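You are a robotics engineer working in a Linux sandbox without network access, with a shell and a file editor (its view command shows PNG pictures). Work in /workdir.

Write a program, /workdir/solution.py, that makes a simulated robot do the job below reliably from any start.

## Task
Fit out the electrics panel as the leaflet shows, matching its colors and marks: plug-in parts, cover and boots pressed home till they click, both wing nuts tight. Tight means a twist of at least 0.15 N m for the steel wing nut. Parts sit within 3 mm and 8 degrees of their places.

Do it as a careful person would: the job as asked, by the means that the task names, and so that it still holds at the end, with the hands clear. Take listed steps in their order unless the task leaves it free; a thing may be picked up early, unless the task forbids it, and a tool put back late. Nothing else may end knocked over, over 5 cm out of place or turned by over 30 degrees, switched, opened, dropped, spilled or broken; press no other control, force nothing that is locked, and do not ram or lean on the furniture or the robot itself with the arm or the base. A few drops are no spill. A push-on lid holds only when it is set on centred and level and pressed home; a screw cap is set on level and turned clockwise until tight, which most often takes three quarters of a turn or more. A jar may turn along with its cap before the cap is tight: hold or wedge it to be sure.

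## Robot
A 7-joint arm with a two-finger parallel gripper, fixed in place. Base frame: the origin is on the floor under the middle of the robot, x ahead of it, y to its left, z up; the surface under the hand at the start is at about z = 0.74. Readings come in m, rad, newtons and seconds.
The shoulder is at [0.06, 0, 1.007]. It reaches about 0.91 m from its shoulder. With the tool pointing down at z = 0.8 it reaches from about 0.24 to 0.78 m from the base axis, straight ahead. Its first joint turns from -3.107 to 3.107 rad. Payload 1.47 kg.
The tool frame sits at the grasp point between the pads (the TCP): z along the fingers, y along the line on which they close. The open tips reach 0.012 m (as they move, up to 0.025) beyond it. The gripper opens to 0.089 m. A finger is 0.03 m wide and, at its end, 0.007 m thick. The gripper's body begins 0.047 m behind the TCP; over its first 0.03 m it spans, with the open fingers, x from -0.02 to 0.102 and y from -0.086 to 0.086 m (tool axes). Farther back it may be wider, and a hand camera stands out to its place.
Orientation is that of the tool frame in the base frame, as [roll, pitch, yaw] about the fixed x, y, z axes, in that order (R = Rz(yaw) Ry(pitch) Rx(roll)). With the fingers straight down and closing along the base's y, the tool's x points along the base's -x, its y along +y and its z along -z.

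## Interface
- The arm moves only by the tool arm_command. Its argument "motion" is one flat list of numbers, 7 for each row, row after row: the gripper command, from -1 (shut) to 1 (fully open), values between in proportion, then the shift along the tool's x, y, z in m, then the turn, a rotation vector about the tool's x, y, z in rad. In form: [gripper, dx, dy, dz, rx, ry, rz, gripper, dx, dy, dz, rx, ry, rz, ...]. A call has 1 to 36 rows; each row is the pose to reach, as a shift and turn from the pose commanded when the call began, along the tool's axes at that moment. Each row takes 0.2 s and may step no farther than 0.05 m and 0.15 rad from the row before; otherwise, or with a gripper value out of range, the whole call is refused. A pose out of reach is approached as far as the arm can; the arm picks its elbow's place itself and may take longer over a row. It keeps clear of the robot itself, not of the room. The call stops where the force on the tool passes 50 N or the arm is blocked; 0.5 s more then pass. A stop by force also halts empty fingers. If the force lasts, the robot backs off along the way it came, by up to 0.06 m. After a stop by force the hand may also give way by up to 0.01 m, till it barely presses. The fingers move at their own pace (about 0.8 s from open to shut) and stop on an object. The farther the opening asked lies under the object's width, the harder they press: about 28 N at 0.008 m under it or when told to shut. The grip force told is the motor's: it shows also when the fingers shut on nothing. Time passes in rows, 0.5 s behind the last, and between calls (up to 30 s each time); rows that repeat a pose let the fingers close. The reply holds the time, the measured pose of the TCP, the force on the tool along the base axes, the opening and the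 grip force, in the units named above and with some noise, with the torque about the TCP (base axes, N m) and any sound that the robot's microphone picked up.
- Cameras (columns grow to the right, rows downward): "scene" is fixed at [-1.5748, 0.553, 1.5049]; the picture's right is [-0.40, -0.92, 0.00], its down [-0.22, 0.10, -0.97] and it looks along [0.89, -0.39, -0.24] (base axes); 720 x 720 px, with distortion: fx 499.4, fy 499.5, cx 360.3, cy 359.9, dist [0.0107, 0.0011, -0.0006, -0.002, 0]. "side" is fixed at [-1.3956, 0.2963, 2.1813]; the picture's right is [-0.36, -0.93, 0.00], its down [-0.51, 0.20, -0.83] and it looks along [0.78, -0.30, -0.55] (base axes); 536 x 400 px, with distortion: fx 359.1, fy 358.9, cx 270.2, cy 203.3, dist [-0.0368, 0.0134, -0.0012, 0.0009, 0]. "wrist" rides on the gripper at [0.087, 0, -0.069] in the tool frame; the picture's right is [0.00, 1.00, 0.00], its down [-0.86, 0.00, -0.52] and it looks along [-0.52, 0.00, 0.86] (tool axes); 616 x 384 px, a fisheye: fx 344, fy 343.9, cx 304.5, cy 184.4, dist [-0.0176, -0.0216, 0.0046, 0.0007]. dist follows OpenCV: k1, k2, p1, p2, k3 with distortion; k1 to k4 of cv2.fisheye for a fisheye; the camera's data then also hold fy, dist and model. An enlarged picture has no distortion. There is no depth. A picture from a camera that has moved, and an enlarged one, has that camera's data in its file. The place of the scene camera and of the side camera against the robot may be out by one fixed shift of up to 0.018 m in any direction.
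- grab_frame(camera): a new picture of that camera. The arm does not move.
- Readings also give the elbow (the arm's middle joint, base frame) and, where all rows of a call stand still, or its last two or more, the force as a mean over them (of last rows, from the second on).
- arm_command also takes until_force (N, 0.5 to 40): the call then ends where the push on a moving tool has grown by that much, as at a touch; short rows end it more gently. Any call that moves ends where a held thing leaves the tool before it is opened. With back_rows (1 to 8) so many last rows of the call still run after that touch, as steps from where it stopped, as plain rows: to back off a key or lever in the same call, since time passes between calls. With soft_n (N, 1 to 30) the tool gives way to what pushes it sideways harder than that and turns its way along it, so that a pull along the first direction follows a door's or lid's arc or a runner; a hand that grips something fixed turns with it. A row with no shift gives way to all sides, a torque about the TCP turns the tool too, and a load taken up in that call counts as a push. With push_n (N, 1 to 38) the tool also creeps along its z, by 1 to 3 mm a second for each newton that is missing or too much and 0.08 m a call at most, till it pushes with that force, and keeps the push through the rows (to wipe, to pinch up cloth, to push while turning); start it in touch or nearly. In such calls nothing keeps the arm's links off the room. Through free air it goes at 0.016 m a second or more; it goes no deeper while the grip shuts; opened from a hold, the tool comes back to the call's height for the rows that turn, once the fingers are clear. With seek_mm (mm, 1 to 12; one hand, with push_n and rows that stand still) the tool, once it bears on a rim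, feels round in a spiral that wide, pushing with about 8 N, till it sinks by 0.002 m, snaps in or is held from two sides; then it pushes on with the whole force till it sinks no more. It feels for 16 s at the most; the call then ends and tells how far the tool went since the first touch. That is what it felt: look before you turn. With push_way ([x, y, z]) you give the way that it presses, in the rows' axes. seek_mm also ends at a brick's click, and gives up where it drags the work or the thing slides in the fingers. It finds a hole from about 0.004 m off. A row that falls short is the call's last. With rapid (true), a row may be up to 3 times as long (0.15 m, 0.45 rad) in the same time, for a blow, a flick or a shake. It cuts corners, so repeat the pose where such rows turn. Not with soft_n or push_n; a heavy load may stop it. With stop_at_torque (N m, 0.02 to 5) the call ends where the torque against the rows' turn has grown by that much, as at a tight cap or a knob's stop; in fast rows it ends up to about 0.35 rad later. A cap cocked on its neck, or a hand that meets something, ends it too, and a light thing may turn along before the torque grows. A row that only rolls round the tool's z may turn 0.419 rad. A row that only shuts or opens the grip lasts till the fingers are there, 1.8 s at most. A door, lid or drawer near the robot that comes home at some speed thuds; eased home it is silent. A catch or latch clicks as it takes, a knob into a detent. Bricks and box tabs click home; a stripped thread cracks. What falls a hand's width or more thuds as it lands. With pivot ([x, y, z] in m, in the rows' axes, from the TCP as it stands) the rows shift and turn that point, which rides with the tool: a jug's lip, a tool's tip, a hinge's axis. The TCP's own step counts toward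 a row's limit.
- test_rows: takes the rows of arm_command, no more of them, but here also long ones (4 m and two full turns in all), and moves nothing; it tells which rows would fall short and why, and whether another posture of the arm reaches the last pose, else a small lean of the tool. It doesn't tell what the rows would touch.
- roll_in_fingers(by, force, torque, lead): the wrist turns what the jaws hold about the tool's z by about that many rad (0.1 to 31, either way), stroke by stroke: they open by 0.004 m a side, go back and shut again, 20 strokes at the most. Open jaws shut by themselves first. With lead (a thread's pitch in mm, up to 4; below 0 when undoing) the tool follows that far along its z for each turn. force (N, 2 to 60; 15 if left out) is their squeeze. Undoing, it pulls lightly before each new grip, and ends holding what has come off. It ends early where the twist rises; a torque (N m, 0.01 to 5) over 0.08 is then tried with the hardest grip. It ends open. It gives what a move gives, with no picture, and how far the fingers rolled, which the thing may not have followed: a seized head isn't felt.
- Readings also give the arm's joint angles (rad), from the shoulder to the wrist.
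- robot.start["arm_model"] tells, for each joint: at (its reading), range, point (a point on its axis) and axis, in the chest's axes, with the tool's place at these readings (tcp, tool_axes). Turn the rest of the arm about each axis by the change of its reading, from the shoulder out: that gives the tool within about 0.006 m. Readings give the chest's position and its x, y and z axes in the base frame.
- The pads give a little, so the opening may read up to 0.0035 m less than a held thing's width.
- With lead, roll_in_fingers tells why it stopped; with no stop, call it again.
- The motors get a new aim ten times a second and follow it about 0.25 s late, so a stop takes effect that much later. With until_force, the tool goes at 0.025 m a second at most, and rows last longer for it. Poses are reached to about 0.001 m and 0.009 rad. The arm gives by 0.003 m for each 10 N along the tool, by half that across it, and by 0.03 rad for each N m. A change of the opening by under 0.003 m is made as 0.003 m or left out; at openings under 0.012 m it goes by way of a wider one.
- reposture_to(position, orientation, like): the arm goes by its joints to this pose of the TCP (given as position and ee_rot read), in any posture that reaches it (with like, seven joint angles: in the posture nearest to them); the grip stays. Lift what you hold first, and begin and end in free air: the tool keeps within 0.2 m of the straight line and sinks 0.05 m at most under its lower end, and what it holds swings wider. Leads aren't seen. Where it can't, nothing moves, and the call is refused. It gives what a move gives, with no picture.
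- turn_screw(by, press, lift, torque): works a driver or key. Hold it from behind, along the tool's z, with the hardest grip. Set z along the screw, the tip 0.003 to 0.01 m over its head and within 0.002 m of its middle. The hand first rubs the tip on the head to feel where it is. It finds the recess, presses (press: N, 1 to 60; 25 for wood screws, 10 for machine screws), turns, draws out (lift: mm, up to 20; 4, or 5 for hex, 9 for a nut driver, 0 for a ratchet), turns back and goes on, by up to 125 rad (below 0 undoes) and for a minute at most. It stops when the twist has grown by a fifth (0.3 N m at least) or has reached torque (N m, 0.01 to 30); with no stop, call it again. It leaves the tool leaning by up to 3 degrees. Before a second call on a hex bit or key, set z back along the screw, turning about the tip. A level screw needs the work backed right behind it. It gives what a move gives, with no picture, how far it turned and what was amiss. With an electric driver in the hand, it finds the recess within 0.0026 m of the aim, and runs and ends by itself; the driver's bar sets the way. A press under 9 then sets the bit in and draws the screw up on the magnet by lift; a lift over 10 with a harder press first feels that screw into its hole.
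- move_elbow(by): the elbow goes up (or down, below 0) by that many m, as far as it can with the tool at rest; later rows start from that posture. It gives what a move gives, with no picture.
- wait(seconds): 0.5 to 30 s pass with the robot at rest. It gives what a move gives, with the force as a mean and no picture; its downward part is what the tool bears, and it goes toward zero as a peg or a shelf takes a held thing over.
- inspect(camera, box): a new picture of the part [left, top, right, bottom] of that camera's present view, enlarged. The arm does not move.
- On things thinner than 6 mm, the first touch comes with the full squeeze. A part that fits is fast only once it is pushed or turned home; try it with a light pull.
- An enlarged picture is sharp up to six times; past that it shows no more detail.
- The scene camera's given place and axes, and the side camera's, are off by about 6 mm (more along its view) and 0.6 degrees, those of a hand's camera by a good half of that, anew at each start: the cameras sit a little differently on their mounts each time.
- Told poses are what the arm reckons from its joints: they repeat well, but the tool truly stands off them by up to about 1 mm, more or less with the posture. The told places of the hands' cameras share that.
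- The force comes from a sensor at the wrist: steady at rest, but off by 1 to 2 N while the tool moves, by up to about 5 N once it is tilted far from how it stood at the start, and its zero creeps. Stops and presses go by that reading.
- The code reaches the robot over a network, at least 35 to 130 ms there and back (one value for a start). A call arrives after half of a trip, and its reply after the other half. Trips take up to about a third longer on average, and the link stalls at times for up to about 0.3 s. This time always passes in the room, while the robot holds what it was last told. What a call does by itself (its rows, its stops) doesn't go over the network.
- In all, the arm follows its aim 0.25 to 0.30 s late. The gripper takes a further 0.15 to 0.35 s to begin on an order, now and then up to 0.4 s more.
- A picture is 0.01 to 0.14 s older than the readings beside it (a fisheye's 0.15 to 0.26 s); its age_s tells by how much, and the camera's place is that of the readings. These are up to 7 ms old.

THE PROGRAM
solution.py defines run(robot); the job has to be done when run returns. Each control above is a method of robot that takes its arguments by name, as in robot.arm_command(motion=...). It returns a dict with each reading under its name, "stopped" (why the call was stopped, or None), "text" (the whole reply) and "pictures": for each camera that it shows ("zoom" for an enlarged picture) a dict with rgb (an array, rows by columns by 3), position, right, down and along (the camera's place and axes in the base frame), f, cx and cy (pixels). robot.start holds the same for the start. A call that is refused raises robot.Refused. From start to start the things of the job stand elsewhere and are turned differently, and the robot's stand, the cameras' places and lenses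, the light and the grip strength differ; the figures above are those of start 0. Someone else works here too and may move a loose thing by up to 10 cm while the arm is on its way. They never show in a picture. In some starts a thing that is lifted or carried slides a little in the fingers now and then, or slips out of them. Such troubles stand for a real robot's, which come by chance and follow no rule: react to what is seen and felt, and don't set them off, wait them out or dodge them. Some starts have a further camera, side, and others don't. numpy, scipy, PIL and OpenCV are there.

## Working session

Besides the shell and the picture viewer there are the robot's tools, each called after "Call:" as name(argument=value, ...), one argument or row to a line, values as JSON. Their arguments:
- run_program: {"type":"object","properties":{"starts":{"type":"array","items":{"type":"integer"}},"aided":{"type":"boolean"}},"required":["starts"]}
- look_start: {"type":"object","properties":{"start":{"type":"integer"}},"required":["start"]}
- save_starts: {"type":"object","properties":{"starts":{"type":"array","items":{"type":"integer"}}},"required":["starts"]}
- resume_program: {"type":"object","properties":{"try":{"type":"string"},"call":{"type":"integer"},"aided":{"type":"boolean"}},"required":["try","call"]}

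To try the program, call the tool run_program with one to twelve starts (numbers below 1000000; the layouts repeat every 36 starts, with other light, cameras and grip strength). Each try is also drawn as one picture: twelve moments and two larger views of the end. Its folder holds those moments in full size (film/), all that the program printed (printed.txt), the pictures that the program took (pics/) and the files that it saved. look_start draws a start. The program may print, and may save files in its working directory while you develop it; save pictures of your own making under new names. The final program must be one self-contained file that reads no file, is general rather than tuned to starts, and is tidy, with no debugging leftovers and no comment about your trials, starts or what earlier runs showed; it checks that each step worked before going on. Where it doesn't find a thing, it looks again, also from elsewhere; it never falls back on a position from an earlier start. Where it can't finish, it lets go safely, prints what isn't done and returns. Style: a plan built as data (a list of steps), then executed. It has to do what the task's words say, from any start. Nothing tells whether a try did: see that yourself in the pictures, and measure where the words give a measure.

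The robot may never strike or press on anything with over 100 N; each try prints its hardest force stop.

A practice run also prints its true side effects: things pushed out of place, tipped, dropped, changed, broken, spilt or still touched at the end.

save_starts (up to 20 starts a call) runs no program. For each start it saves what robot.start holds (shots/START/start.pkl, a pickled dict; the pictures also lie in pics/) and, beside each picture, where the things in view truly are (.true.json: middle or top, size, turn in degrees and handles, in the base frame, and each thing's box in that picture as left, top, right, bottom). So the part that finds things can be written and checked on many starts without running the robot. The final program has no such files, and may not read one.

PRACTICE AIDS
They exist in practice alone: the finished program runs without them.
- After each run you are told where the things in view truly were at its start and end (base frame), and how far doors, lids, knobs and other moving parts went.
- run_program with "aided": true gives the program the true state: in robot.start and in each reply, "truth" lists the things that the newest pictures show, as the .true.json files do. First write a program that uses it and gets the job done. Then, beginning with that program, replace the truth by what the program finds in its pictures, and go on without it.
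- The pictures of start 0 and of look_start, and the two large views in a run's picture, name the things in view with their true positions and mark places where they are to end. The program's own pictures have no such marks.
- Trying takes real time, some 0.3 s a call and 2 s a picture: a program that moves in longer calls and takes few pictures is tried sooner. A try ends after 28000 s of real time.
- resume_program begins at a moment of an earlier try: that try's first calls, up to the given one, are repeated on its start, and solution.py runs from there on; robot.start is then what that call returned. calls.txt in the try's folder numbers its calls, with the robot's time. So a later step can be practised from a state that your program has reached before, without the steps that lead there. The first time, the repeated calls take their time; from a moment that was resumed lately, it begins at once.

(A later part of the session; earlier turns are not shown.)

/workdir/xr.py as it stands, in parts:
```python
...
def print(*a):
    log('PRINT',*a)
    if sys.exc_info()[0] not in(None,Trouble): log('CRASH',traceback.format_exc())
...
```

```bash
cd /workdir; cat src/50_bench.py
```

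```text
# ---------------------------------------------------------------- what is where

SURE, LIKELY, FAINT, GLIMPSE = 0.4, 0.33, 0.26, 0.19


class Thing:
    def __init__(self, name, pose=None):
        self.name, self.kind, self.pose = name, KINDS[name], pose
        self.shape, self.fixed, self.handled, self.jammed = self.kind.shape, False, False, False
        self.last, self.haunts, self.guesses, self.enough = None, [], [], SURE

    def lose(self):
        if self.pose is not None:
            self.last, self.haunts, self.pose = self.pose, [self.middle()], None

    def middle(self):
        return carry(self.pose, self.shape.middle)


class Bench:
    """The things on the table, and the looking that keeps track of them."""

    def __init__(self, arm):
        self.arm, self.tint = arm, None
        self.panel = Thing('panel')
        self.panel.fixed = True
        self.things = [self.panel]

    def known(self, *without):
        return [thing for thing in self.things if thing.pose is not None and thing not in without]

    def named(self, name):
        return next(thing for thing in self.things if thing.name == name)

    def others(self, *without):
        return [(thing.shape, thing.pose) for thing in self.known(*without)]

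    def table(self):
        return TABLE if self.panel.pose is None else self.panel.pose[2, 3]

    def obstacles(self, *without):
        top = (np.array([[0, 0, self.table() - 100]]), np.eye(3)[None], np.array([[2000, 2000, 100]]))
        return joined([top, self.clutter(*without)]) if self.known(*without) else top

    def clutter(self, *without):
        """Boxes round the things, with some room to spare sideways: more for loose ones than for fitted ones."""
        things = self.known(*without)
        centres, axes, halves = joined([moved(thing.shape.cases, thing.pose) for thing in things])
        spare = np.concatenate([[1.0 if thing.fixed else 2.0] * len(thing.shape.corners) for thing in things])
        return centres, axes, halves + spare[:, None] * (np.abs(axes[:, 2]) < 0.95)

    def view(self, points, margin):
        arm = self.arm
        picture = arm.picture(points, margin)
        return View(picture, arm.mount, [(hand_shape(round(arm.gap)), arm.pose)], self.tint)

    def look(self, point, margin, *without):
        """A view in which the edges of the big things that are known count for little."""
        view = self.view(point, margin)
        for shape, T in self.others(*without):
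            if shape.radius > 30:
                view.discount(shape, T)
        return view

    def face(self, point, distance, side, tilt):
        """Brings the camera to look at a point from one side, or from as near to that as the arm can."""
        obstacles = self.obstacles()
        tries = [(turn, tip) for turn in (0, 25, -25, 50, -50, 90, -90, 150) for tip in (0, -15, 15, -30, 30, -45, -60, -80)]
        for turn, tip in sorted(tries, key=lambda t: abs(t[0]) * (0.3 + np.sin(tilt)) + abs(t[1]) * 1.5):
            towards, slant = side + turn * DEG, tilt + tip * DEG
            T = hand_pose((0, 0, 0), towards, 20 * DEG - slant)
            T[:3, 3] = point + distance * (level(towards) * np.sin(slant) + Z * np.cos(slant)) - carry(T, LENS[:3, 3])
            if abs(slant) > 56 * DEG or clearance(moved(hand_boxes(89), T), obstacles, horizon=16)[0] < 15:
                continue
            if self.arm.chain.reaches(T):
                try:
                    return self.arm.travel(T, obstacles)
                except Trouble:
                    continue
        raise Trouble('the camera cannot get there')

    def find_panel(self):
        kind = self.panel.kind
        for angle in (20, 60, -25, 105, -70):
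            point = 520 * level(angle * DEG) + TABLE * Z
            self.face(point, 560, angle * DEG, 0)
            view = self.view(point, 300)
            rough = [T for _, spot, _ in blobs(KINDS['ignition unit'], view, TABLE + DECK, 3)
                     for _, T in sweep(kind, view, shift(spot - DECK * Z), 110)[:2]]
            rated = ranked((rating(kind, T, [view]), T) for T in (settle(kind, T, [view]) for T in rough))
            if rated and rated[0][0] > 0.45:
                T = rated[0][1]
                self.panel.pose = frame(level(heading(T[:3, 0])), Z, T[:3, 3])
                return
        raise Trouble('the panel is nowhere to be seen')

    def calibrate(self):
        """Measures the panel's place and the camera's seat from four sides."""
        arm, views, fingers = self.arm, [], []
        centre, ahead = carry(self.panel.pose, (0, 0, 15)), heading(self.panel.pose[:3, 0])
        for side, tilt in ((115, 38), (0, 0), (0, 35), (-115, 38)):
            self.face(centre, 380, ahead + side * DEG, tilt * DEG)
            views.append(self.view(centre, 140))
        self.face(carry(self.panel.pose, (60, -330, 0)), 300, ahead, 0)
        for gap in (24, 70):
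            arm.grip(gap)
            view = self.view(carry(arm.pose, (0, 0, 5)), gap / 2 + 18)
            view.cover = []
            fingers.append((view, hand_shape(round(arm.gap, 1)), arm.pose, None))
        self.measure(views, fingers)

    def measure(self, views, fingers):
        kind, mount, T = self.panel.kind, self.arm.mount, self.panel.pose
        for _ in range(2):
            shown = [fit(PANEL, align(kind, T, view, 28), [view], (8, 8, 8, 2, 2, 2), (5, 4, 3, 2, 1.5, 1)) for view in views]
            sightings = [(view, PANEL, None, inverse(view.pose) @ pose) for view, pose in zip(views, shown)]
            mount, T = fit_mount(sightings, mount, T, (40, 10, 3))
        mount, T = fit_mount([(view, PANEL, None, None) for view in views] + fingers, mount, T, (3, 2, 1.5, 1, 0.7, 0.5))
        if min(rating(kind, T, [view]) for view in views) < 0.55:
            raise Trouble('the panel could not be measured')
        self.arm.mount, self.panel.pose = mount, T

    def floor(self, thing, point):
        """The height of what a thing would lie on at a point."""
        if thing.shape.radius > 60 and not thing.handled:
            rest = self.named('rest').pose
            on_rest = rest is None or np.linalg.norm(carry(rest, (-30, 0, 0))[:2] - point[:2]) < 50
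            return self.table() + RIB * (on_rest and thing.name in ('pad', 'bar'))
        bearers = [other for other in self.known(thing) if other.fixed or other.name in ('rest', 'rack', 'cradle')]
        centres, axes, halves = joined([moved(other.shape.cases, other.pose) for other in bearers])
        local = np.einsum('kij,ki->kj', axes, np.c_[point[:2] - centres[:, :2], np.zeros(len(centres))])
        tops = centres[:, 2] + (np.abs(axes[:, 2]) * halves).sum(1)
        broad = (halves * (np.abs(axes[:, 2]) < 0.95)).max(1) > 4
        return tops[broad & (np.abs(local) < halves).all(1)].max(initial=self.table())

    def landing(self, thing, eye, point):
        """Where the line of sight to a point first meets a thing lying on what is there."""
        rise = point[2] - self.floor(thing, np.zeros(3))
        for height in np.arange(105, 0, -3) if thing.handled else ():
            spot = point + (eye - point) * height / (eye - point)[2]
            if self.floor(thing, spot) + rise > spot[2]:
                return spot
        return point

    def grounded(self, thing):
        """A thing's pose, set level and exactly on what it lies on if its measured one is near to that."""
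        middle, T = thing.middle(), thing.kind.levelled(thing.pose)
        square = apart(T, thing.pose)[1] < 9 * DEG
        T = T if square else thing.pose
        foot = T[:3, 3] if thing.kind.firm and T[2, 2] > 0.98 else min(carry(T, thing.shape.hull), key=lambda point: point[2])
        sunk = self.floor(thing, middle if square else foot) - foot[2]
        return shift(sunk * Z) @ T if -4 < sunk < (8 if thing.shape.radius > 60 and not thing.handled else 3) else T

    def grounds(self, thing, point):
        """What a thing near a point may lie on: each level that is there, and a ramp where it can lean on a low edge."""
        ways = np.array([X, Y, -X, -Y]) @ self.panel.pose[:3, :3].T
        floors = np.array([self.floor(thing, point + 8 * way) for way in ways]).round(1)
        grounds = [shift(*point[:2], floor) for floor in set(floors)]
        if 3 < np.ptp(floors) < 8:
            uphill = unit((floors - floors.min()) @ ways)
            grounds.append(shift(*point[:2], floors.max() - 2) @ spin(24 * DEG * cross(uphill, Z)))
        return grounds

    def guess(self, thing, view, views, point, reach):
        """The likeliest pose of a thing near a point, with its rating; one that may have fallen may lean in any way."""
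        kind, others = thing.kind, self.others(thing)
        views = [v for v in views if v is view or v.holds(v.project(point), -thing.shape.radius * v.scale(point) / 2)]
        poses = [(odds, settle(kind, T, views, others, 5.0 if len(views) > 1 else 0.5))
                 for ground in self.grounds(thing, point) for odds, T in sweep(kind, view, ground, reach, others)]
        rated = ranked((odds * self.credit(thing, T, views), T) for odds, T in poses)
        for second in [v for v in views if v is not view and thing.handled and rated[0][0] < 0.5][:1]:
            rated += [(0.8 * self.credit(thing, T, views), T) for T in tumble(kind, view, second, point, reach, others)]
        return ranked(rated)[0]

    def places(self, thing, views, count):
        """The places, so many on the panel and so many off it, where the views show most of a thing's paint."""
        kind, places = thing.kind, []
        top = self.floor(thing, np.zeros(3)) + carry(kind.rests[0], kind.shape.hull)[:, 2].max() * 0.8
        masks = [(other.shape, other.pose) for other in self.known(thing, self.panel)
                 if not thing.handled or other.kind.paint == kind.paint or other.shape.radius < 20]
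        masks += [] if thing.handled else [(SOCKET_ROW, self.panel.pose)]
        spots = [(merit * (1 - np.abs(view.project(point) / view.rgb.shape[0] - 0.5).max() ** 4 * 8), point, bare, view)
                 for view in views for merit, point, bare in blobs(kind, view, top, 20, masks)]
        for _, point, bare, view in ranked(spots):
            x, y, _ = carry(inverse(self.panel.pose), point)
            inside = abs(x) < 108 and abs(y - 3) < 162
            tried = sum(np.linalg.norm(point - other) < 0.8 * kind.shape.radius for other, _ in places)
            fresh = tried < (2 if kind.shape.radius > 30 else 1)
            if (inside or bare > 0.2) and fresh and sum(inside == where for _, where in places) < count:
                places.append((point, inside))
                yield self.landing(thing, view.eye, point), view

    def candidates(self, thing, views, count, wanted=1):
        """Rated poses of a thing at the likely places, till there are as many plain sightings as are wanted."""
        found, plain = [], []
        for point, view in self.places(thing, views, count):
            merit, T = self.guess(thing, view, views, point, 0.75 * thing.shape.radius)
            found.append((merit, T))
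            if merit > 0.56 and not self.clashes(thing, T) and all(apart(T, other)[0] > 30 for other in plain):
                plain.append(T)
            if len(plain) == wanted:
                break
        return found

    def take_stock(self, things, views):
        """Finds things in the views, giving each place to the sort that fits it best; tells which are in doubt."""
        sorts, sure = {thing.name: thing for thing in things}, []
        found = [(merit, T, name) for name, sort in sorts.items() for merit, T in
                 self.candidates(sort, views, 5 if sort.shape.radius > 30 else 8, sum(t.name == name for t in things))]
        for merit, T, name in ranked(found):
            thing = next((thing for thing in things if thing.name == name and thing.pose is None), None)
            if thing and merit > 0.18 and not self.clashes(thing, T):
                thing.pose = T
                sure += [thing] * int(merit > SURE)
        return [thing for thing in things if thing not in sure]

    def clashes(self, thing, T):
        """Whether a thing at this pose would lie deep inside another."""
        core, depth = moved(thing.shape.cases, T), max(4.5, thing.shape.radius / 4)
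        return any(clearance(core, moved(other.shape.cases, other.pose))[0] < -depth
                   or np.linalg.norm(other.middle() - carry(T, thing.shape.middle)) < 5 for other in self.known(thing))

    def buried(self, thing, T):
        """Whether too much of a thing's body would be inside the table or inside other things."""
        body = thing.shape.corners[0]
        points = carry(T, body - (body - body.mean(0)) * np.minimum(4 / np.ptp(body, axis=0), 0.45))
        inside = [shape.contains(pose, points) for shape, pose in self.others(thing) if len(shape.edges)]
        share = np.any([points[:, 2] < self.table() - 2, *inside], axis=0).mean()
        sunk = carry(T, thing.shape.hull)[:, 2].min() < self.table() - 6.5
        return sunk or share > 0.7 or share > 0.2 and self.clashes(thing, T)

    def credit(self, thing, T, views):
        """A pose's rating, lowered where it is mostly hidden or buried, or may be just a printed mark of its colour."""
        kind, others = thing.kind, self.others(thing)
        marks = np.vstack([carry(other.pose, other.shape.spots[0][other.shape.spots[3] == kind.paint])
                           for other in self.known(thing) if other.fixed and other.kind.paint != kind.paint])
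        body = carry(T, kind.shape.spots[0][kind.shape.spots[3] == kind.paint].mean(0))
        printed = (np.linalg.norm((marks - body) * (1, 1, 0.15), axis=1) < 5.6).any()
        odds = exposure(kind.shape, T, views, others) * (0.4 if self.buried(thing, T) else 1.0) * (0.6 if printed else 1.0)
        return odds * rating(kind, T, views, others)

    def overlook(self):
        """Pictures of the whole table from above."""
        views = []
        for k, y in enumerate((-440, -220, 0, 220, 440)):
            for x in (-120, 130)[::1 if k % 2 else -1]:
                point = carry(self.panel.pose, (x, y, 0))
                self.face(point, 520, heading(point), 0)
                views.append(self.look(point, 165))
        return views

    def survey(self, groups):
        """Finds all things, one group after the other, and looks closely at those in doubt."""
        self.things = [self.panel]
        views, doubtful = self.overlook(), []
        self.tint = np.median([view.tint for view in views], axis=0)
        for view in views:
            view.tint = self.tint
        self.things += [Thing('leaflet', find_leaflet(self.panel.pose, views)), Thing('rest')]
        for names in groups:
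            self.things += [Thing(name) for name in names]
            doubtful += self.take_stock(self.things[-len(names):], views)
            if 'bar' in names:
                self.infer_rest()
        for thing in doubtful:
            with contextlib.suppress(Trouble):
                self.locate(thing)

    def infer_rest(self):
        """The wooden rest is mostly hidden, but the pad and the bar on it tell where it is."""
        pad, bar = self.named('pad').pose, self.named('bar').pose
        if pad is None or bar is None:
            raise Trouble('the pad and the bar are not to be seen')
        side = np.sign(pad[:3, 1] @ (pad - bar)[:3, 3])
        self.named('rest').pose = frame(level(heading(side * pad[:3, 1])), Z, np.r_[pad[:2, 3], self.table()])

    def refine(self, thing, T, views):
        """The rating and pose of the best fit near a pose, among those that look alike."""
        kind, others = thing.kind, self.others(thing)
        rough = fit(kind.shape, T, views, (6, 6, 6, 10, 10, 10), (6, 4, 3, 2, 1), others)
        starts = [(pose, (3, 3, 3, 8, 8, 8), 0.0) for pose in (T, *kind.lookalikes(rough))]
        starts += [(kind.levelled(pose), (3, 3, 3, 0.1, 0.1, 8), 0.05) for pose, _, _ in starts]
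        poses = [(fit(kind.shape, T, views, slack, (3, 2, 1.4, 1, 0.6, 0.4), others), bonus) for T, slack, bonus in starts]
        return ranked((self.credit(thing, T, views) + bonus, T) for T, bonus in poses)[0]

    def examine(self, thing):
        """Looks at a thing closely from two sides, measures its pose and rates it."""
        middle, radius = thing.middle(), thing.shape.radius
        lying = abs(thing.pose[2, 2]) < 0.7
        side, views = heading(thing.pose[:3, 2] if lying else middle), []
        turn = 100 * DEG * np.sign(np.sin(heading(middle) - side) + 1e-9)
        for towards in (side, side + turn):
            self.face(middle, 190 + 1.5 * radius, towards, 32 * DEG)
            views.append(self.look(middle, radius + 10, thing))
        merit, thing.pose = self.refine(thing, thing.pose, views)
        if merit < 0.6:
            other = self.refine(thing, self.guess(thing, views[0], views, middle, 0.7 * radius)[1], views)
            merit, thing.pose = other if other[0] > merit + 0.06 else (merit, thing.pose)
        if thing.name == 'cover' and thing.handled:
            thing.pose = mouth_first(thing.pose, views)
        thing.pose = self.grounded(thing)
        return merit

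    def search(self, thing, point):
        """Candidates for a thing round a point."""
        views = []
        for turn in (-70, 70):
            self.face(point, 450, heading(point) + turn * DEG, 14 * DEG)
            views.append(self.look(point, 135 + thing.shape.radius))
        return [self.guess(thing, views[0], views, point, thing.shape.radius)] + self.candidates(thing, views, 6, 2)

    def leads(self, thing):
        """Poses worth a close look: where a thing was, near there, and then anywhere on the table."""
        if thing.last is not None:
            yield thing.last
        for point in thing.haunts + [None]:
            found = self.candidates(thing, self.overlook(), 10, 3) if point is None \
                else self.search(thing, np.r_[point[:2], self.floor(thing, point)])
            yield from [T for merit, T in ranked(found) if merit > 0.18 and not self.clashes(thing, T)][:3]

    def locate(self, thing):
        """Makes sure of where a thing lies, settling for a faint likeness only when there is no better one."""
        thing.lose()
        seen = []
        for T in self.leads(thing):
            if any(apart(T, other)[0] < 3 and apart(T, other)[1] < 0.3 for _, other in seen):
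                continue
            thing.pose = T
            merit = self.examine(thing)
            seen.append((merit, thing.pose))
            stray = np.linalg.norm(thing.middle() - carry(T, thing.shape.middle))
            expected = T is thing.last and stray < max(5, thing.shape.radius / 5)
            if merit > (thing.enough if expected else max(thing.enough, LIKELY) if T is thing.last else SURE):
                return
            thing.pose = None
        faint = [(merit * 0.7 ** sum(apart(T, old)[0] < 10 for old in thing.guesses), merit, T)
                 for merit, T in seen if merit > FAINT]
        if not faint:
            raise Trouble(f'the {thing.name} is nowhere to be seen')
        _, merit, thing.pose = ranked(faint)[0]
        thing.guesses.append(thing.pose)
        thing.enough = 0.85 * merit
```

```bash
cd /workdir; cat src/40_arm.py src/65_wrench.py; sed -n 1,155p src/20_models.py
```

```text
# ---------------------------------------------------------------- the arm

LENS = shift(87, 0, -69) @ spin(-0.5428 * Y) @ spin(90 * DEG * Z)
TABLE, MAST, LEAST_BEND = 740.0, np.array([-95.0, 160.0]), 0.62


def hand_pose(point, face, lean=0.0):
    """The tool at a point with its camera on the side `face` and its fingers pointing that way by `lean`."""
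    return frame(level(face), -Z, point) @ spin(lean * Y)


class Chain:
    """The arm's kinematics."""

    def __init__(self, start):
        model = start['arm_model']
        axes, origin = np.array(start['chest axes']).T, np.array(start['chest position']) * 1000
        self.zero, self.refused = np.array(model['at']), []
        self.bounds = np.array(model['range']) + np.outer([0.12] * 6 + [0.27], (1, -1))
        self.bounds[3, 0] = LEAST_BEND
        self.points = np.array(model['point']) * 1000 @ axes.T + origin
        self.axes = unit(model['axis']) @ axes.T
        self.tool = shift(axes @ np.array(model['tcp']) * 1000 + origin)
        self.tool[:3, :3] = Rotation.from_matrix(axes @ np.array(model['tool_axes']).T).as_matrix()

    def forward(self, q):
        T, points, axes = np.eye(4), [], []
        for point, axis, angle in zip(self.points, self.axes, q - self.zero):
            points.append(carry(T, point))
            axes.append(T[:3, :3] @ axis)
            joint = spin(axis * angle)
            joint[:3, 3] = point - joint[:3, :3] @ point
            T = T @ joint
        return T @ self.tool, np.array(points), np.array(axes)

    def converge(self, goal, q, bounds, pull=0.0):
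        """The posture within bounds that comes nearest to a pose, and whether it gets there."""
        pull, settled = np.diag([0, 0, 2e-4, 0, 1e-5, 0, 0]) * pull, False
        for _ in range(40):
            T, points, axes = self.forward(q)
            error = np.r_[(goal[:3, 3] - T[:3, 3]) / 300, cv2.Rodrigues(goal[:3, :3] @ T[:3, :3].T)[0].ravel()]
            if settled:
                break
            J = np.hstack([cross(axes, T[:3, 3] - points) / 300, axes]).T
            for _ in range(2):
                step = np.linalg.solve(J.T @ J + pull + 1e-3 * np.eye(7), J.T @ error - pull @ q)
                J = J * ~np.where(step > 0, q >= bounds[:, 1], q <= bounds[:, 0])
            before, q = q, np.clip(q + step / max(1.0, np.abs(step).max() / 0.5), *bounds.T)
            settled = np.abs(q - before).max() < 0.005
        return q, np.linalg.norm(error) < 0.004 and self.free(points)

    def solve(self, goal, near=None):
        """Joint angles with the elbow up (or near given ones) and every joint well inside its range, or None."""
        wrist = carry(goal, (0, 0, -250)) - self.points[0]
        if np.linalg.norm(wrist) > 790:
            return None
        if near is None:
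            near = np.array([heading(wrist), 0.2, 0, 1.4, 0, 1.2, 0])
            near = self.converge(goal, near, np.vstack([self.bounds[:6], (-9, 9)]), 1.0)[0]
            near[6] = (near[6] + np.pi) % (2 * np.pi) - np.pi
        q, there = self.converge(goal, np.clip(near, *self.bounds.T), self.bounds)
        return q if there else None

    def reaches(self, *poses):
        """Whether the arm gets to all these poses with its elbow well up, and in much the same posture."""
        if any(np.less(apart(T, refused), (25, 0.3)).all() for T in poses for refused in self.refused):
            return False
        postures = list(itertools.takewhile(lambda q: q is not None and abs(q[2]) < 0.45, map(self.solve, poses)))
        return len(postures) == len(poses) and np.ptp(postures, axis=0).max() < 0.9

    @staticmethod
    def free(points):
        """Whether the arm keeps clear of the camera mast on the robot's stand, and the wrist of the things on the table."""
        links = points[[1, 3], :2] + np.arange(1, 9)[:, None, None] / 8 * (points[[3, 5], :2] - points[[1, 3], :2])
        return (np.linalg.norm(links - MAST, axis=-1) > (98, 85)).all() and points[5, 2] > TABLE + 150

    def above(self, T, height, near):
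        """A pose at a height over another, drawn toward the middle of the arm's reach if need be, and its posture."""
        outward = (T[:3, 3] - self.points[0]) * (1, 1, 0)
        inward = unit(outward) * np.sign(450 - np.linalg.norm(outward))
        rise = max(height - T[2, 3], 0)
        for share in (0, 0.3, 0.6, 1) if rise else (0,):
            pose = shift(rise * Z + share * min(rise, 150) * inward) @ T
            posture = self.solve(pose, near)
            if posture is not None:
                return pose, posture
        return T, near

    def swing(self, first, last, depth=2):
        """Postures that lead from one to another without the tool sagging or swinging wide."""
        A, B, M = (self.forward(q)[0] for q in (first, last, (first + last) / 2))
        off = M[:3, 3] - (A[:3, 3] + B[:3, 3]) / 2
        if depth and (not -25 < off[2] < 50 or np.linalg.norm(off) > 120):
            middle = self.solve(shift(-off[2] * Z) @ M, (first + last) / 2)
            if middle is not None:
                return self.swing(first, middle, depth - 1) + self.swing(middle, last, depth - 1)
        return [last]


class Trouble(Exception):
    """A step didn't go as planned."""


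class Arm:
    """Moves the tool to poses and takes pictures."""

    def __init__(self, robot):
        self.robot, self.chain = robot, Chain(robot.start)
        self.mount, self.sounds = np.eye(4), []
        self.lens = robot.start['pictures']['wrist']
        self.read(robot.start)
        self.aim, self.opening, self.seat = self.pose, self.gap, inverse(self.pose) @ camera_pose(self.lens)

    def read(self, reply):
        self.reply, self.still = reply, False
        self.pose = shift(np.array(reply['position']) * 1000)
        self.pose[:3, :3] = Rotation.from_euler('xyz', reply['ee_rot']).as_matrix()
        self.gap, self.force = reply['finger_gap'] * 1000, np.array(reply['ft_force'])
        self.torque, self.joints = np.array(reply['torque']), np.array(reply['joint angles'])
        self.sounds += [line for line in reply['text'].splitlines() if line.startswith('heard')]

    def clicked(self):
        return any(word in sound for sound in self.sounds for word in ('snap', 'click'))

    def send(self, poses, **options):
        """Goes through poses; tells whether it came to the end of them."""
        grip = float(np.clip(self.opening / 44.4 - 1, -1, 1))
        for chunk in (poses[first:first + 36] for first in range(0, len(poses), 36)):
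            rows = [inverse(self.aim) @ T for T in chunk]
            motion = [float(value) for T in rows for value in (grip, *T[:3, 3] / 1000, *rotvec(T))]
            self.read(self.robot.arm_command(motion=motion, **options))
            if self.reply['stopped'] or 'out of reach' in self.reply['text']:
                self.aim = self.pose
                return False
            self.aim = chunk[-1]
        return True

    def line(self, goal, step=20.0, turn=0.1, rest=0, **options):
        return self.send(between(self.aim, goal, step, turn) + [goal] * rest, **options)

    def touch(self, goal, force, step=2.5):
        """Goes straight toward a pose until something resists; tells how far short of it the tool is."""
        way, lag = unit(goal[:3, 3] - self.aim[:3, 3]), self.aim[:3, 3] - self.pose[:3, 3]
        start, goal = (shift(lag - (lag @ way) * way) @ T for T in (self.aim, goal))
        self.send(between(start, goal, step, 0.1), until_force=force)
        short = (goal[:3, 3] - self.pose[:3, 3]) @ way
        if self.reply['stopped']:
            self.aim = shift(-short * way) @ goal
        return short

    def push(self, floor, limit):
        """Bears straight down till there is a click, the force is at its limit or the tool is at the floor."""
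        self.rest()
        start, zero = self.aim, self.force
        while not self.clicked() and self.pose[2, 3] > floor and (self.force - zero)[2] < limit - 2:
            force = self.force - zero
            ease = np.clip(force[:2] / 7, -1, 1) * (force[2] > 4)
            if not self.line(shift(*ease, -np.clip((limit - force[2]) / 3.5, 1.2, 2.4)) @ self.aim, rest=1):
                break
        self.rest()
        self.line(shift((self.pose[2, 3] - start[2, 3]) * Z) @ start)
        return self.clicked()

    def seek(self):
        """Feels round on a rim, pressing lightly, till the held part sinks in; tells how far it sank."""
        before = self.pose[2, 3]
        self.send([self.aim] * 2, push_n=8, seek_mm=3)
        self.aim = self.pose
        return before - self.pose[2, 3]

    def twist(self, angle, descent, step, torque):
        """Rolls the tool along a thread; tells whether it came to the end before the torque grew too much."""
        start, shares = self.aim, np.linspace(0, 1, 2 + int(abs(angle) / step))[1:]
        return self.send([start @ shift(k * descent * Z) @ spin(k * angle * Z) for k in shares], stop_at_torque=torque)

    def grip(self, opening):
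        if opening != self.opening:
            self.opening = opening
            self.send([self.aim] * 2)

    def gripping(self):
        return self.gap > max(self.opening, 0) + 1.3

    def route(self, goal, obstacles, load):
        """The lowest free way to a pose: where to rise to, and the postures from there."""
        chain, hand = self.chain, joined([hand_boxes(round(self.gap)), *load])
        posture = chain.solve(goal)
        for room, height in itertools.product((12, 4), TABLE + np.array([0, 60, 90, 130, 180, 240, 320, 400])):
            if posture is None:
                break
            (start, first), (end, last) = chain.above(self.aim, height, self.joints), chain.above(goal, height, posture)
            stops = chain.swing(first, last)
            way = (chain.forward(q) for a, b in zip([first] + stops, stops)
                   for q in np.linspace(a, b, 2 + int(abs(b - a).max() / 0.07)))
            slants = [T for A, B in ((self.aim, start), (goal, end)) if np.linalg.norm((A - B)[:2, 3]) > 1
                      for T in between(A, B, 12, 1)]
            if all(chain.free(points) and clearance(moved(hand, T), obstacles, horizon=13)[0] > room for T, points, _ in way) \
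                    and all(clearance(moved(hand, T), obstacles)[0] > 2 for T in slants):
                return start, stops
        raise Trouble('there is no free way')

    def travel(self, goal, obstacles, load=()):
        distance, angle = apart(self.aim, goal)
        if distance > 8 or angle > 0.15:
            start, stops = self.route(goal, obstacles, load)
            if start[2, 3] > self.aim[2, 3] + 1 and not self.line(start, step=30):
                self.confirm(self.pose)
                start, stops = self.route(goal, obstacles, load)
                self.line(start, step=30)
                self.confirm(start)
            for posture in stops:
                self.reposture(posture, goal)
        if not np.allclose(self.aim, goal, atol=1e-3):
            self.line(goal, step=30)
            self.confirm(goal)

    def reposture(self, posture, goal, depth=2):
        """Goes to a posture by the joints, in two legs where the arm won't do it in one."""
        T = self.chain.forward(posture)[0]
        T = goal if apart(T, goal)[0] < 5 else T
        try:
            self.read(self.robot.reposture_to(position=(T[:3, 3] / 1000).tolist(), like=posture.tolist(),
                                              orientation=Rotation.from_matrix(T[:3, :3]).as_euler('xyz').tolist()))
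        except self.robot.Refused as refusal:
            if not depth:
                self.chain.refused.append(goal)
                raise Trouble(f'the arm refused a move ({refusal})')
            for leg in ((self.joints + posture) / 2, posture):
                self.reposture(leg, goal, depth - 1)
        self.aim = T
        self.confirm(T)

    def confirm(self, goal):
        distance, angle = apart(self.pose, goal)
        if distance > 6 or angle > 0.06 or self.reply['stopped']:
            self.aim = self.pose
            raise Trouble(f'the arm fell short ({self.reply["stopped"]})')

    def rest(self):
        if not self.still:
            self.read(self.robot.wait(seconds=0.5))
            self.still = True

    def camera(self):
        return self.pose @ self.seat @ self.mount

    def pixel(self, points):
        """Where points lie in the wrist camera's fisheye picture."""
        local = carry(inverse(self.camera()), points)
        angle = np.arctan2(np.linalg.norm(local[..., :2], axis=-1), local[..., 2])
        bent = angle * np.polyval([*self.lens['dist'][::-1], 1], angle ** 2)
        return unit(local[..., :2]) * bent[..., None] * self.lens['f'] + (self.lens['cx'], self.lens['cy'])

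    def picture(self, points, margin=0.0):
        """An enlarged picture that holds these points."""
        self.rest()
        points = np.atleast_2d(points)
        pixels = self.pixel(points)
        margin *= self.lens['f'] / np.linalg.norm(points.mean(0) - self.camera()[:3, 3])
        size = np.array(self.lens['rgb'].shape[1::-1])
        low = np.clip(pixels.min(0) - margin, 0, size - 20)
        high = np.clip(pixels.max(0) + margin, low + 20, size)
        return self.robot.inspect(camera='wrist', box=[float(v) for v in (*low, *high)])['pictures']['zoom']


def between(A, B, step, turn):
    """Poses from A to B, without A."""
    distance, angle = apart(A, B)
    count = max(1, int(np.ceil(max(distance / step, angle / turn))))
    way, twist = B[:3, 3] - A[:3, 3], rotvec(inverse(A) @ B)
    return [shift(way * k / count) @ A @ spin(twist * k / count) for k in range(1, count + 1)]


PITCH, THREAD, STROKE_END = 1 / (2 * np.pi), 5.0, 2.6
NUT_HOLD = frame(X, -Z, (0, 0, 11 + fingertip(2.9)))


class Wrench:
    """Turns a wing nut that the fingers hold by its wings."""

    def __init__(self, hands):
        self.hands, self.arm = hands, hands.arm

    def wound_back(self, poses, hold):
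        """That pose of the nut at which the wrist has most room to go clockwise."""
        postures = [self.arm.chain.solve(T @ hold) for T in poses]
        return poses[np.argmin([np.inf if q is None else (q[6] + STROKE_END) % (2 * np.pi) for q in postures])]

    def grasp(self, nut):
        """Takes hold of a nut that is on its rod."""
        arm, hands = self.arm, self.hands
        goal = self.wound_back(nut.kind.twins(nut.pose), NUT_HOLD) @ NUT_HOLD
        arm.grip(16)
        arm.travel(raised(goal, HOVER), hands.bench.obstacles())
        arm.line(raised(goal, 12))
        if arm.touch(goal, 6, step=4) > 2.5:
            raise Trouble('something is in the way of the fingers at the wing nut')
        arm.grip(0)
        hands.load, hands.width, hands.seating = nut, nut.kind.firm, inverse(NUT_HOLD)
        hands.feel()

    def room(self):
        """How far the wrist may still turn, after a new grip if it is near its end."""
        arm, hands = self.arm, self.hands
        if arm.joints[6] > STROKE_END - 0.8:
            axis = ((arm.aim + arm.pose) / 2 @ hands.seating)[:2, 3]
            arm.grip(46)
            arm.line(frame(arm.aim[:3, 0], -Z, np.r_[axis, (arm.aim @ hands.seating)[2, 3]] + NUT_HOLD[:3, 3]))
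            hands.seating = inverse(NUT_HOLD)
            if not arm.twist(-np.pi, 0, 0.35, 0.4):
                raise Trouble('the open fingers have caught on something')
            arm.grip(0)
            hands.feel()
        return STROKE_END - arm.joints[6]

    def start(self):
        """Turns the nut that rests on its rod; tells whether a light pull shows that the thread has taken it."""
        arm = self.arm
        start, angle = raised(arm.aim, -1.5), STROKE_END - arm.joints[6]
        for _ in range(2):
            arm.line(start)
            if not arm.twist(angle, PITCH * angle, 0.25, 0.25):
                raise Trouble('the wing nut binds on its rod')
            before = arm.pose[2, 3]
            arm.line(raised(arm.aim, 5), rest=3)
            self.hands.feel()
            if arm.pose[2, 3] - before < 0.8:
                arm.line(raised(arm.aim, -3.5))
                return True
            arm.twist(-angle, 0, 0.3, 0.25)
        return False

    def run_down(self, seat, spare):
        """Spins a nut that has just taken its thread down to a little above its seat."""
        arm, hands = self.arm, self.hands
        pose, angle = arm.aim @ hands.seating, (THREAD - spare) / PITCH
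        hands.seating = inverse(arm.aim) @ raised(pose, seat[2, 3] + THREAD - pose[2, 3])
        while angle > 0.1:
            stroke = min(angle, self.room())
            if not arm.twist(stroke, PITCH * stroke, 0.26, 0.25):
                return
            angle -= stroke

    def tighten(self, torque):
        """Turns the nut slowly until, at rest, it bears this twist."""
        arm = self.arm
        for _ in range(16):
            stroke = self.room()
            arm.rest()
            if arm.torque[2] < torque / 2 and arm.twist(stroke, PITCH * stroke, 0.07, torque / 2):
                continue
            for _ in range(8):
                arm.line(arm.aim @ spin(0.05 * Z), rest=2)
                if arm.torque[2] > torque:
                    return
        raise Trouble('the wing nut does not come tight')


# ---------------------------------------------------------------- the kit (mm)

DECK, RACK_TOP, RIB, ROD_TOP, CHAMFER = 26.0, 15.0, 15.0, 111.0, 0.9
FUSES = ('green', 'red', 'yellow', 'beige', 'blue', 'white')
ALONG_X, ALONG_Y = frame(X, -Y), frame(Y, X)
RELAY_BLADES = ((8, 0, ALONG_Y), (0, 8.4, ALONG_X), (0, -8.4, ALONG_X), (-8.4, 0, ALONG_X))
FLASHER_BLADES = ((-8, 0, ALONG_Y), (2, 8.4, ALONG_X), (2, -8.4, ALONG_X))
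FUSE_BLADES = ((4.6, 0, ALONG_X), (-4.6, 0, ALONG_X))
WING = np.array([(5.5, 1.5), (10.1, 2.9), (15.9, 8.3), (16.8, 13.1), (14.4, 16.8), (10.4, 16.2), (5.7, 9)])


def panel_shape():
    s, rim = Shape(2.0).box(-0.5, 3, 200, 308, 0, 6, bevel=0.8), DECK - CHAMFER
    for x, y in ((0, 95), (0, 143), (80, 25), (-85, 25), (70, -132), (-45, -143)):
        s.patch(rectangle(x, y, 30, 24), 6, 'slate')
    s.box(58, -59, 54, 84, 6, rim).cap(CHAMFER).mark(rectangle(58, -59, 7.5, 41.5), rim)
    for k, (blades, paint) in enumerate([(RELAY_BLADES, 'blue')] * 3 + [(FLASHER_BLADES, 'white')]):
        s.box(-6, 11 - 45 * k, 34, 34, 6, rim).cap(CHAMFER).mark(rectangle(-21.4, 11 - 45 * k, 2.5, 22), rim + 0.3)
        s.patch(rectangle(-6, 11 - 45 * k, 34, 40), rim, paint)
        for x, y, way in blades:
            s.mark(rectangle(x - 6, y + 11 - 45 * k, *((7.5, 2.3) if way is ALONG_X else (2.3, 7.5))), rim)
    s.box(-62, -59.5, 27.7, 117, 17, rim).cap(CHAMFER).box(-62, -59.5, 36, 125, 6, 17, bevel=0.5)
    for k, colour in enumerate(FUSES):
        s.mark(rectangle(-90.5, -12 - 19 * k, 16, 16), 6.1, colour).mark(rectangle(-62, -12 - 19 * k, 15.5, 2.1), rim)
    for side in (1, -1):
        s.box(side * 58.5, 95, 3, 66, 6, 21.5).cylinder(side * 70, 95, 3, 6, ROD_TOP, bevel=1.0)
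        s.mark(rectangle(side * 44, 50, 16, 16), 6.1, 'red' if side > 0 else 'black')
        for y in (-140.7, 147):
            s.cylinder(-0.5 + side * 89, y, 5, 6, 8.5, bevel=1.2)
        for y in (63.5, 126.5):
            s.box(side * 43.5, y, 27, 3, 6, 21.5)
    return s.done()


def with_blades(s, blades, length, width):
    w, tip = width / 2, -length
    outline = np.array([(-w, 0), (-w, tip + 1.8), (1.4 - w, tip), (w - 1.4, tip), (w, tip + 1.8), (w, 0)])
    for x, y, way in blades:
        s.prism(outline, -0.42, 0.42, 'metal', at=shift(x, y, 0) @ way)
    return s.done()


def relay_shape():
    s = Shape(1.5).box(0, 0, 27.9, 27.9, 0, 25, 'black', bevel=1.0).mark(rectangle(-10, 0, 4, 22.2), 25.2, 'white')
    return with_blades(s, RELAY_BLADES, 11, 6.4)


def flasher_shape():
    s = Shape(1.5).cylinder(0, 0, 15, 0, 30, 'orange', bevel=1.2).mark(rectangle(-8.7, 0, 4, 16), 30.2, 'black')
    return with_blades(s, FLASHER_BLADES, 11, 6.4)


def fuse_shape(colour):
    s = Shape(1.0).box(0, 0, 18.95, 5.06, 3, 12.3, colour, bevel=0.4).box(0, 0, 14.4, 4.2, 0, 3, colour)
    return with_blades(s, FUSE_BLADES, 6.6, 5.3)


def nut_shape():
    s = Shape(1.0).cylinder(0, 0, 6.5, 0, 9, 'metal', bevel=0.3)
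    for angle in (0, np.pi):
        s.prism(WING, -1.45, 1.45, 'metal', at=spin(angle * Z) @ ALONG_X)
    return s.mark(ring(3.5), 9).mark(ring(3.5), 0, at=spin(np.pi * X)).done()


def boot_shape(colour):
    s = Shape(1.0).cylinder(0, 0, 8, 0, 15, colour, bevel=2.5, foot=0.4)
    return s.mark(ring(4.0), 0, at=spin(np.pi * X)).done()


def ignition_shape():
    letters = np.array([(2.5, 25), (-2.5, 25), (-2.7, 20.6), (3.4, 20), (3.2, 7.7), (0.5, 10.5), (3.5, 2.2), (3.5, -2.8),
                        (-2.5, -9.4), (-0.8, -14.4)])
    s = Shape(2.5).box(0, 0, 50, 78, 0, 20, 'blue', bevel=1.5).box(0, 0, 6, 39.5, -8, 0, 'metal')
    s.dots(itertools.product((-1.5, 1.5), np.linspace(-16, 16, 9)), -8, 'metal', 12)
    return s.dots(letters, 20, 'white', 7).dots(-letters, 20, 'blue', 7).done()


def battery_shape():
    s = Shape(2.5).box(0, 0, 111.6, 57.6, 0, 85, 'black', bevel=2.0)
    for side, paint in ((1, 'red'), (-1, None)):
        s.cylinder(side * 38, -18.8, 3.9, 85, 93, bevel=0.6).mark(rectangle(side * 19, -19, 15.2, 15.2), 85.1, paint)
    return s.done()


def bar_shape():
    s = Shape(2.0).box(0, 0, 163.6, 17.8, 0, 6, 'metal')
    for side in (1, -1):
        s.mark(ring(4.1) + (side * 70, 0), 6).mark(ring(4.1) + (side * 70, 0), 0, at=spin(np.pi * X))
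    return s.done()


def rack_shape():
    s = Shape(2.5).box(0, 0, 34, 184, 0, RACK_TOP - CHAMFER, 'white').cap(CHAMFER)
    for k in range(6):
        s.mark(rectangle(0, 30 * (k - 2.5), 15.5, 2.2), RACK_TOP - CHAMFER)
    return s.done()


def cradle_shape():
    s = Shape(2.5).box(0, 0, 40, 76, 0, 3, 'wood', bevel=0.3)
    for side in (1, -1):
        s.box(0, side * 31, 40, 10, 3, 13, 'wood', bevel=0.3)
    return s.done()


def rest_shape():
    s = Shape(9.0).box(-24, 0, 100, 170, 0, 3, seen=False)
    return s.box(0, 0, 44, 80, 3, RIB, seen=False).box(-66, 0, 8, 120, 3, RIB, seen=False).done()


def leaflet_shape():
    s = Shape(8.0).box(8, 0, 150, 440, 0, 80, seen=False).box(22, 0, 84, 440, 80, 170, seen=False)
    for foot, length, slope in ((-96, 296, 63.3), (96, 270, 102.5)):
        s.box(length / 2, 0, length, 440, -5, 5, at=shift(foot, 0, 0) @ spin(-slope * DEG * Y), seen=False)
    return s.done()


def fingertip(gap):
    """How far the fingers reach beyond the tool centre point."""
    return np.sqrt(55 ** 2 - (gap / 2 - 10) ** 2) - 30.7


@functools.lru_cache(maxsize=64)
def hand_shape(gap):
    s, tip = Shape(1.0), fingertip(gap)
    pad = np.array([(-13, 0), (13, 0), (15, 2), (15, 35.5), (13, 37.5), (-13, 37.5), (-15, 35.5), (-15, 2)])
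    for side in (1, -1):
        s.prism(pad + (0, tip - 37.5), -1, 1, at=shift(0, side * (gap / 2 + 1), 0) @ ALONG_X)
        s.box(0, side * (gap / 2 + 4.6), 30, 5.2, tip - 38, tip)
        s.box(0, side * (gap / 2 + 10.6), 16.8, 6.8, tip - 45, tip - 11.5)
        s.box(0, side * (gap / 2 + 10), 31, 16, -50, tip - 38, seen=False)
        s.box(0, side * (gap / 2 + 31), 14, 32, -75, tip - 47, seen=False)
    for x, length, width, low, high in ((0, 42, 104, -80, -47), (0, 74, 100, -150, -80), (-40, 22, 36, -128, -80),
                                        (0, 86, 112, -180, -150), (0, 92, 92, -300, -180)):
        s.box(x, 0, length, width, low, high, seen=False)
    return s.done()


def camera_shape():
    at = shift(87, 0, -69) @ spin(-31.1 * DEG * Y)
    return Shape(9.0).box(0, 0, 24, 24, -12, 12, at=at).box(-38, 0, 60, 10, -12, 2, at=at @ spin(-6 * DEG * Y)).done()


@functools.lru_cache(maxsize=64)
def hand_boxes(gap):
    """Boxes round the hand and its camera, with room to spare behind the fingers."""
    centres, axes, halves = joined([hand_shape(gap).cases, CAMERA.cases])
    return centres, axes, halves + 2.5 * (centres[:, 2:] < -45)


PANEL, CAMERA = panel_shape(), camera_shape()
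COVER_MOUTH = Shape(9.0).box(0, 0, 31, 120, 0, 0.3, seen=False).done()
SOCKET_ROW = Shape(9.0).box(-6, -56.5, 34, 169, 12, DECK).done()
```

```bash
cd /workdir; cat pk.py; cat runs/059_start285/printed.txt | head -30; head -5 runs/059_start285/calls.txt | cut -c1-300; grep -n "left the tool" runs/059_start285/calls.txt | cut -c1-200; ls runs/059_start285/pics | tail -5
```

```text
# pk.py RUNDIR n n n: sheet of overlay pictures vNNNN.jpg (or own pics)
import sys,cv2,numpy as np,os
d=sys.argv[1]; ims=[]
for k in sys.argv[2:]:
    f='%s/v%04d.jpg'%(d,int(k)); im=cv2.imread(f) if os.path.exists(f) else cv2.imread('%s/pics/%03d_zoom.png'%(d,int(k)))[::-1,::-1]
    im=cv2.resize(im,(320,320),interpolation=cv2.INTER_AREA); cv2.putText(im,k,(3,20),0,0.7,(0,255,255),2); ims.append(im)
c=min(4,len(ims))
while len(ims)%c: ims.append(ims[0]*0)
cv2.imwrite('/workdir/m.png',np.vstack([np.hstack(ims[k:k+c]) for k in range(0,len(ims),c)]))
trying again: the arm fell short (the held thing left the tool; the commanded pose is now the measured one)
trying again: the arm fell short (None)
trying again: the red boot does not stand in its seat
trying again: the red boot does not stand in its seat
trying again: the red boot does not go in
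trying again: the red boot does not go in
trying again: the red boot does not stand in its seat
trying again: the red boot does not go in
trying again: the red boot does not go in
trying again: the red boot does not stand in its seat
giving up: it went wrong 8 times
not done: fit the red boot, fit the black boot
1 2.9 s reposture_to
2 4.0 s wait
3 4.2 s inspect
4 10.2 s reposture_to
5 11.3 s wait
989_zoom.png
996_zoom.json
996_zoom.png
999_zoom.json
999_zoom.png
```

```bash
cd /workdir; cat > ls_.py <<'E'
# ls_.py RUNDIR t0 t1: the pictures taken between these sim times
import sys,os,re
d=sys.argv[1]; t0,t1=map(float,sys.argv[2:4]); out=[]
for l in open(d+'/calls.txt'):
    n,t,_,c=l.split()[:4]
    if t0<=float(t)<=t1 and c=='inspect': out.append('%s@%d'%(n,float(t)))
print(' '.join(out))
E
python3 ls_.py runs/059_start285 1200 1900; ls runs/059_start285/pics | grep png | sort -n | sed -n '1,12p'; ls runs/059_start285/pics | grep png | sort -n | tail -3
```

```text
815@1203 816@1203 839@1237 842@1241 846@1246 855@1260 856@1261 863@1269 866@1273 869@1277 872@1281 877@1287 886@1298 887@1299 901@1316 904@1320 907@1329 910@1333 914@1339 923@1351 924@1352 931@1362 934@1366 937@1371 940@1375 944@1381 954@1396 955@1396 963@1408 966@1412 970@1423 979@1435 980@1436 1031@1534 1034@1538 1038@1545 1053@1577 1056@1580 1060@1595 1069@1608 1070@1609 1077@1618 1080@1622 1084@1629 1094@1644 1095@1644 1103@1657 1106@1660 1110@1671 1119@1684 1120@1684
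000_scene.png
000_side.png
000_wrist.png
003_zoom.png
007_zoom.png
010_zoom.png
014_zoom.png
018_zoom.png
023_zoom.png
026_zoom.png
030_zoom.png
033_zoom.png
1792_zoom.png
1801_zoom.png
1802_zoom.png
```

```bash
cd /workdir; cat > ls_.py <<'E'
# ls_.py RUNDIR t0 t1: the pictures taken between these sim times (picture:call@time)
import sys,os,re,glob
d=sys.argv[1]; t0,t1=map(float,sys.argv[2:4]); out=[]
pics=sorted(int(os.path.basename(f).split('_')[0]) for f in glob.glob(d+'/pics/*_zoom.png'))
calls=[l.split()[:4] for l in open(d+'/calls.txt') if l.split()[3]=='inspect']
for p,(n,t,_,c) in zip(pics,calls):
    if t0<=float(t)<=t1: out.append('%d:%s@%d'%(p,n,float(t)))
print(len(pics),len(calls)); print(' '.join(out))
E
python3 ls_.py runs/059_start285 1200 1900; cat runs/059_start285/pics/999_zoom.json | head -c 900
```

```text
268 268
878:815@1203 879:816@1203 903:839@1237 906:842@1241 910:846@1246 919:855@1260 920:856@1261 927:863@1269 930:866@1273 933:869@1277 936:872@1281 941:877@1287 950:886@1298 951:887@1299 966:901@1316 969:904@1320 972:907@1329 975:910@1333 979:914@1339 988:923@1351 989:924@1352 996:931@1362 999:934@1366 1003:937@1371 1006:940@1375 1010:944@1381 1021:954@1396 1022:955@1396 1030:963@1408 1033:966@1412 1037:970@1423 1046:979@1435 1047:980@1436 1100:1031@1534 1103:1034@1538 1107:1038@1545 1123:1053@1577 1126:1056@1580 1130:1060@1595 1140:1069@1608 1141:1070@1609 1148:1077@1618 1151:1080@1622 1155:1084@1629 1166:1094@1644 1167:1095@1644 1175:1103@1657 1178:1106@1660 1182:1110@1671 1191:1119@1684 1192:1120@1684
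{"position": [0.1784, 0.4907, 1.1066], "right": [0.4732, 0.8809, 0.0022], "down": [0.6421, -0.3465, 0.6839], "along": [0.6032, -0.3223, -0.7296], "f": 924.1, "cx": 300.8, "cy": 519.0, "age_s": 0.233}
```

```bash
cd /workdir; python3 pk.py runs/059_start285 966 969 972 975 979 988 989 996 999 1003 1006 1010 1021 1022 1030 1033; cp m.png m1.png; python3 ls_.py runs/059_start285 1900 2100; sed -n '905,1075p' runs/059_start285/calls.txt | awk '{printf "%s:%s:%s ",$1,$2,substr($4,1,3)}'
```

```text
268 268
1324:1249@1955 1327:1252@1959 1331:1256@1968 1341:1265@1980 1342:1266@1980 1363:1287@2007 1366:1290@2011 1369:1293@2018 1372:1296@2023 1375:1299@2034 1378:1302@2038 1390:1313@2087 1393:1316@2090
905:1328.0:rep 906:1329.2:wai 907:1329.3:ins 908:1331.9:rep 909:1333.1:wai 910:1333.2:ins 911:1335.3:arm 912:1338.7:rep 913:1339.8:wai 914:1339.9:ins 915:1341.0:arm 916:1342.9:arm 917:1344.6:arm 918:1345.8:arm 919:1347.4:arm 920:1349.4:rep 921:1350.5:arm 922:1351.6:wai 923:1351.8:ins 924:1352.4:ins 925:1353.8:arm 926:1356.1:arm 927:1357.6:arm 928:1358.8:arm 929:1360.9:rep 930:1362.0:wai 931:1362.2:ins 932:1364.7:rep 933:1365.8:wai 934:1366.0:ins 935:1370.1:rep 936:1371.2:wai 937:1371.3:ins 938:1373.7:rep 939:1374.8:wai 940:1375.0:ins 941:1378.0:arm 942:1379.9:rep 943:1381.0:wai 944:1381.1:ins 945:1382.1:arm 946:1384.0:arm 947:1385.7:arm 948:1386.9:arm 949:1388.3:arm 950:1391.1:rep 951:1393.8:rep 952:1394.8:arm 953:1396.0:wai 954:1396.1:ins 955:1396.7:ins 956:1398.1:arm 957:1400.0:arm 958:1401.5:arm 959:1402.7:arm 960:1403.6:arm 961:1407.3:rep 962:1408.4:wai 963:1408.6:ins 964:1411.1:rep 965:1412.3:wai 966:1412.4:ins 967:1419.4:arm 968:1421.9:rep 969:1423.1:wai 970:1423.2:ins 971:1424.2:arm 972:1426.0:arm 973:1427.7:arm 974:1429.0:arm 975:1430.1:arm 976:1433.8:rep 977:1434.6:arm 978:1435.8:wai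 979:1435.9:ins 980:1436.0:ins 981:1437.4:arm 982:1439.0:arm 983:1439.9:arm 984:1444.6:arm 985:1446.0:arm 986:1446.9:arm 987:1449.0:arm 988:1449.8:arm 989:1452.3:arm 990:1454.0:arm 991:1457.2:arm 992:1458.9:arm 993:1459.8:arm 994:1462.2:arm 995:1464.1:arm 996:1467.4:arm 997:1469.0:arm 998:1469.9:arm 999:1472.4:arm 1000:1474.2:arm 1001:1477.5:arm 1002:1479.2:arm 1003:1480.0:arm 1004:1482.5:arm 1005:1484.5:arm 1006:1487.8:arm 1007:1489.7:arm 1008:1490.6:arm 1009:1493.1:arm 1010:1495.0:arm 1011:1498.2:arm 1012:1499.9:arm 1013:1500.8:arm 1014:1503.5:arm 1015:1505.3:arm 1016:1508.6:arm 1017:1510.5:arm 1018:1511.3:arm 1019:1513.8:arm 1020:1515.7:arm 1021:1518.9:arm 1022:1520.6:arm 1023:1521.5:arm 1024:1524.0:arm 1025:1525.8:arm 1026:1527.5:arm 1027:1529.1:arm 1028:1530.4:arm 1029:1533.3:rep 1030:1534.5:wai 1031:1534.6:ins 1032:1537.0:rep 1033:1538.2:wai 1034:1538.3:ins 1035:1541.2:arm 1036:1544.0:rep 1037:1545.1:wai 1038:1545.2:ins 1039:1546.2:arm 1040:1548.1:arm 1041:1549.6:arm 1042:1551.0:arm 1043:1552.5:arm 1044:1556.5:rep 1045:1558.0:arm 1046:1562.3:rep 1047:1563.6:arm 1048:1566.4:arm 1049:1567.9:arm 1050:1569.1:arm 1051:1575.9:rep 1052:1577.0:wai 1053:1577.1:ins 1054:1579.6:rep 1055:1580.8:wai 1056:1580.9:ins 1057:1592.5:arm 1058:1594.2:rep 1059:1595.3:wai 1060:1595.5:ins 1061:1596.4:arm 1062:1598.3:arm 1063:1600.0:arm 1064:1601.2:arm 1065:1602.8:arm 1066:1605.8:rep 1067:1607.1:arm 1068:1608.2:wai 1069:1608.3:ins 1070:1609.0:ins 1071:1610.4:arm 1072:1612.4:arm 1073:1613.9:arm 1074:1615.1:arm 1075:1617.5:rep 
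```

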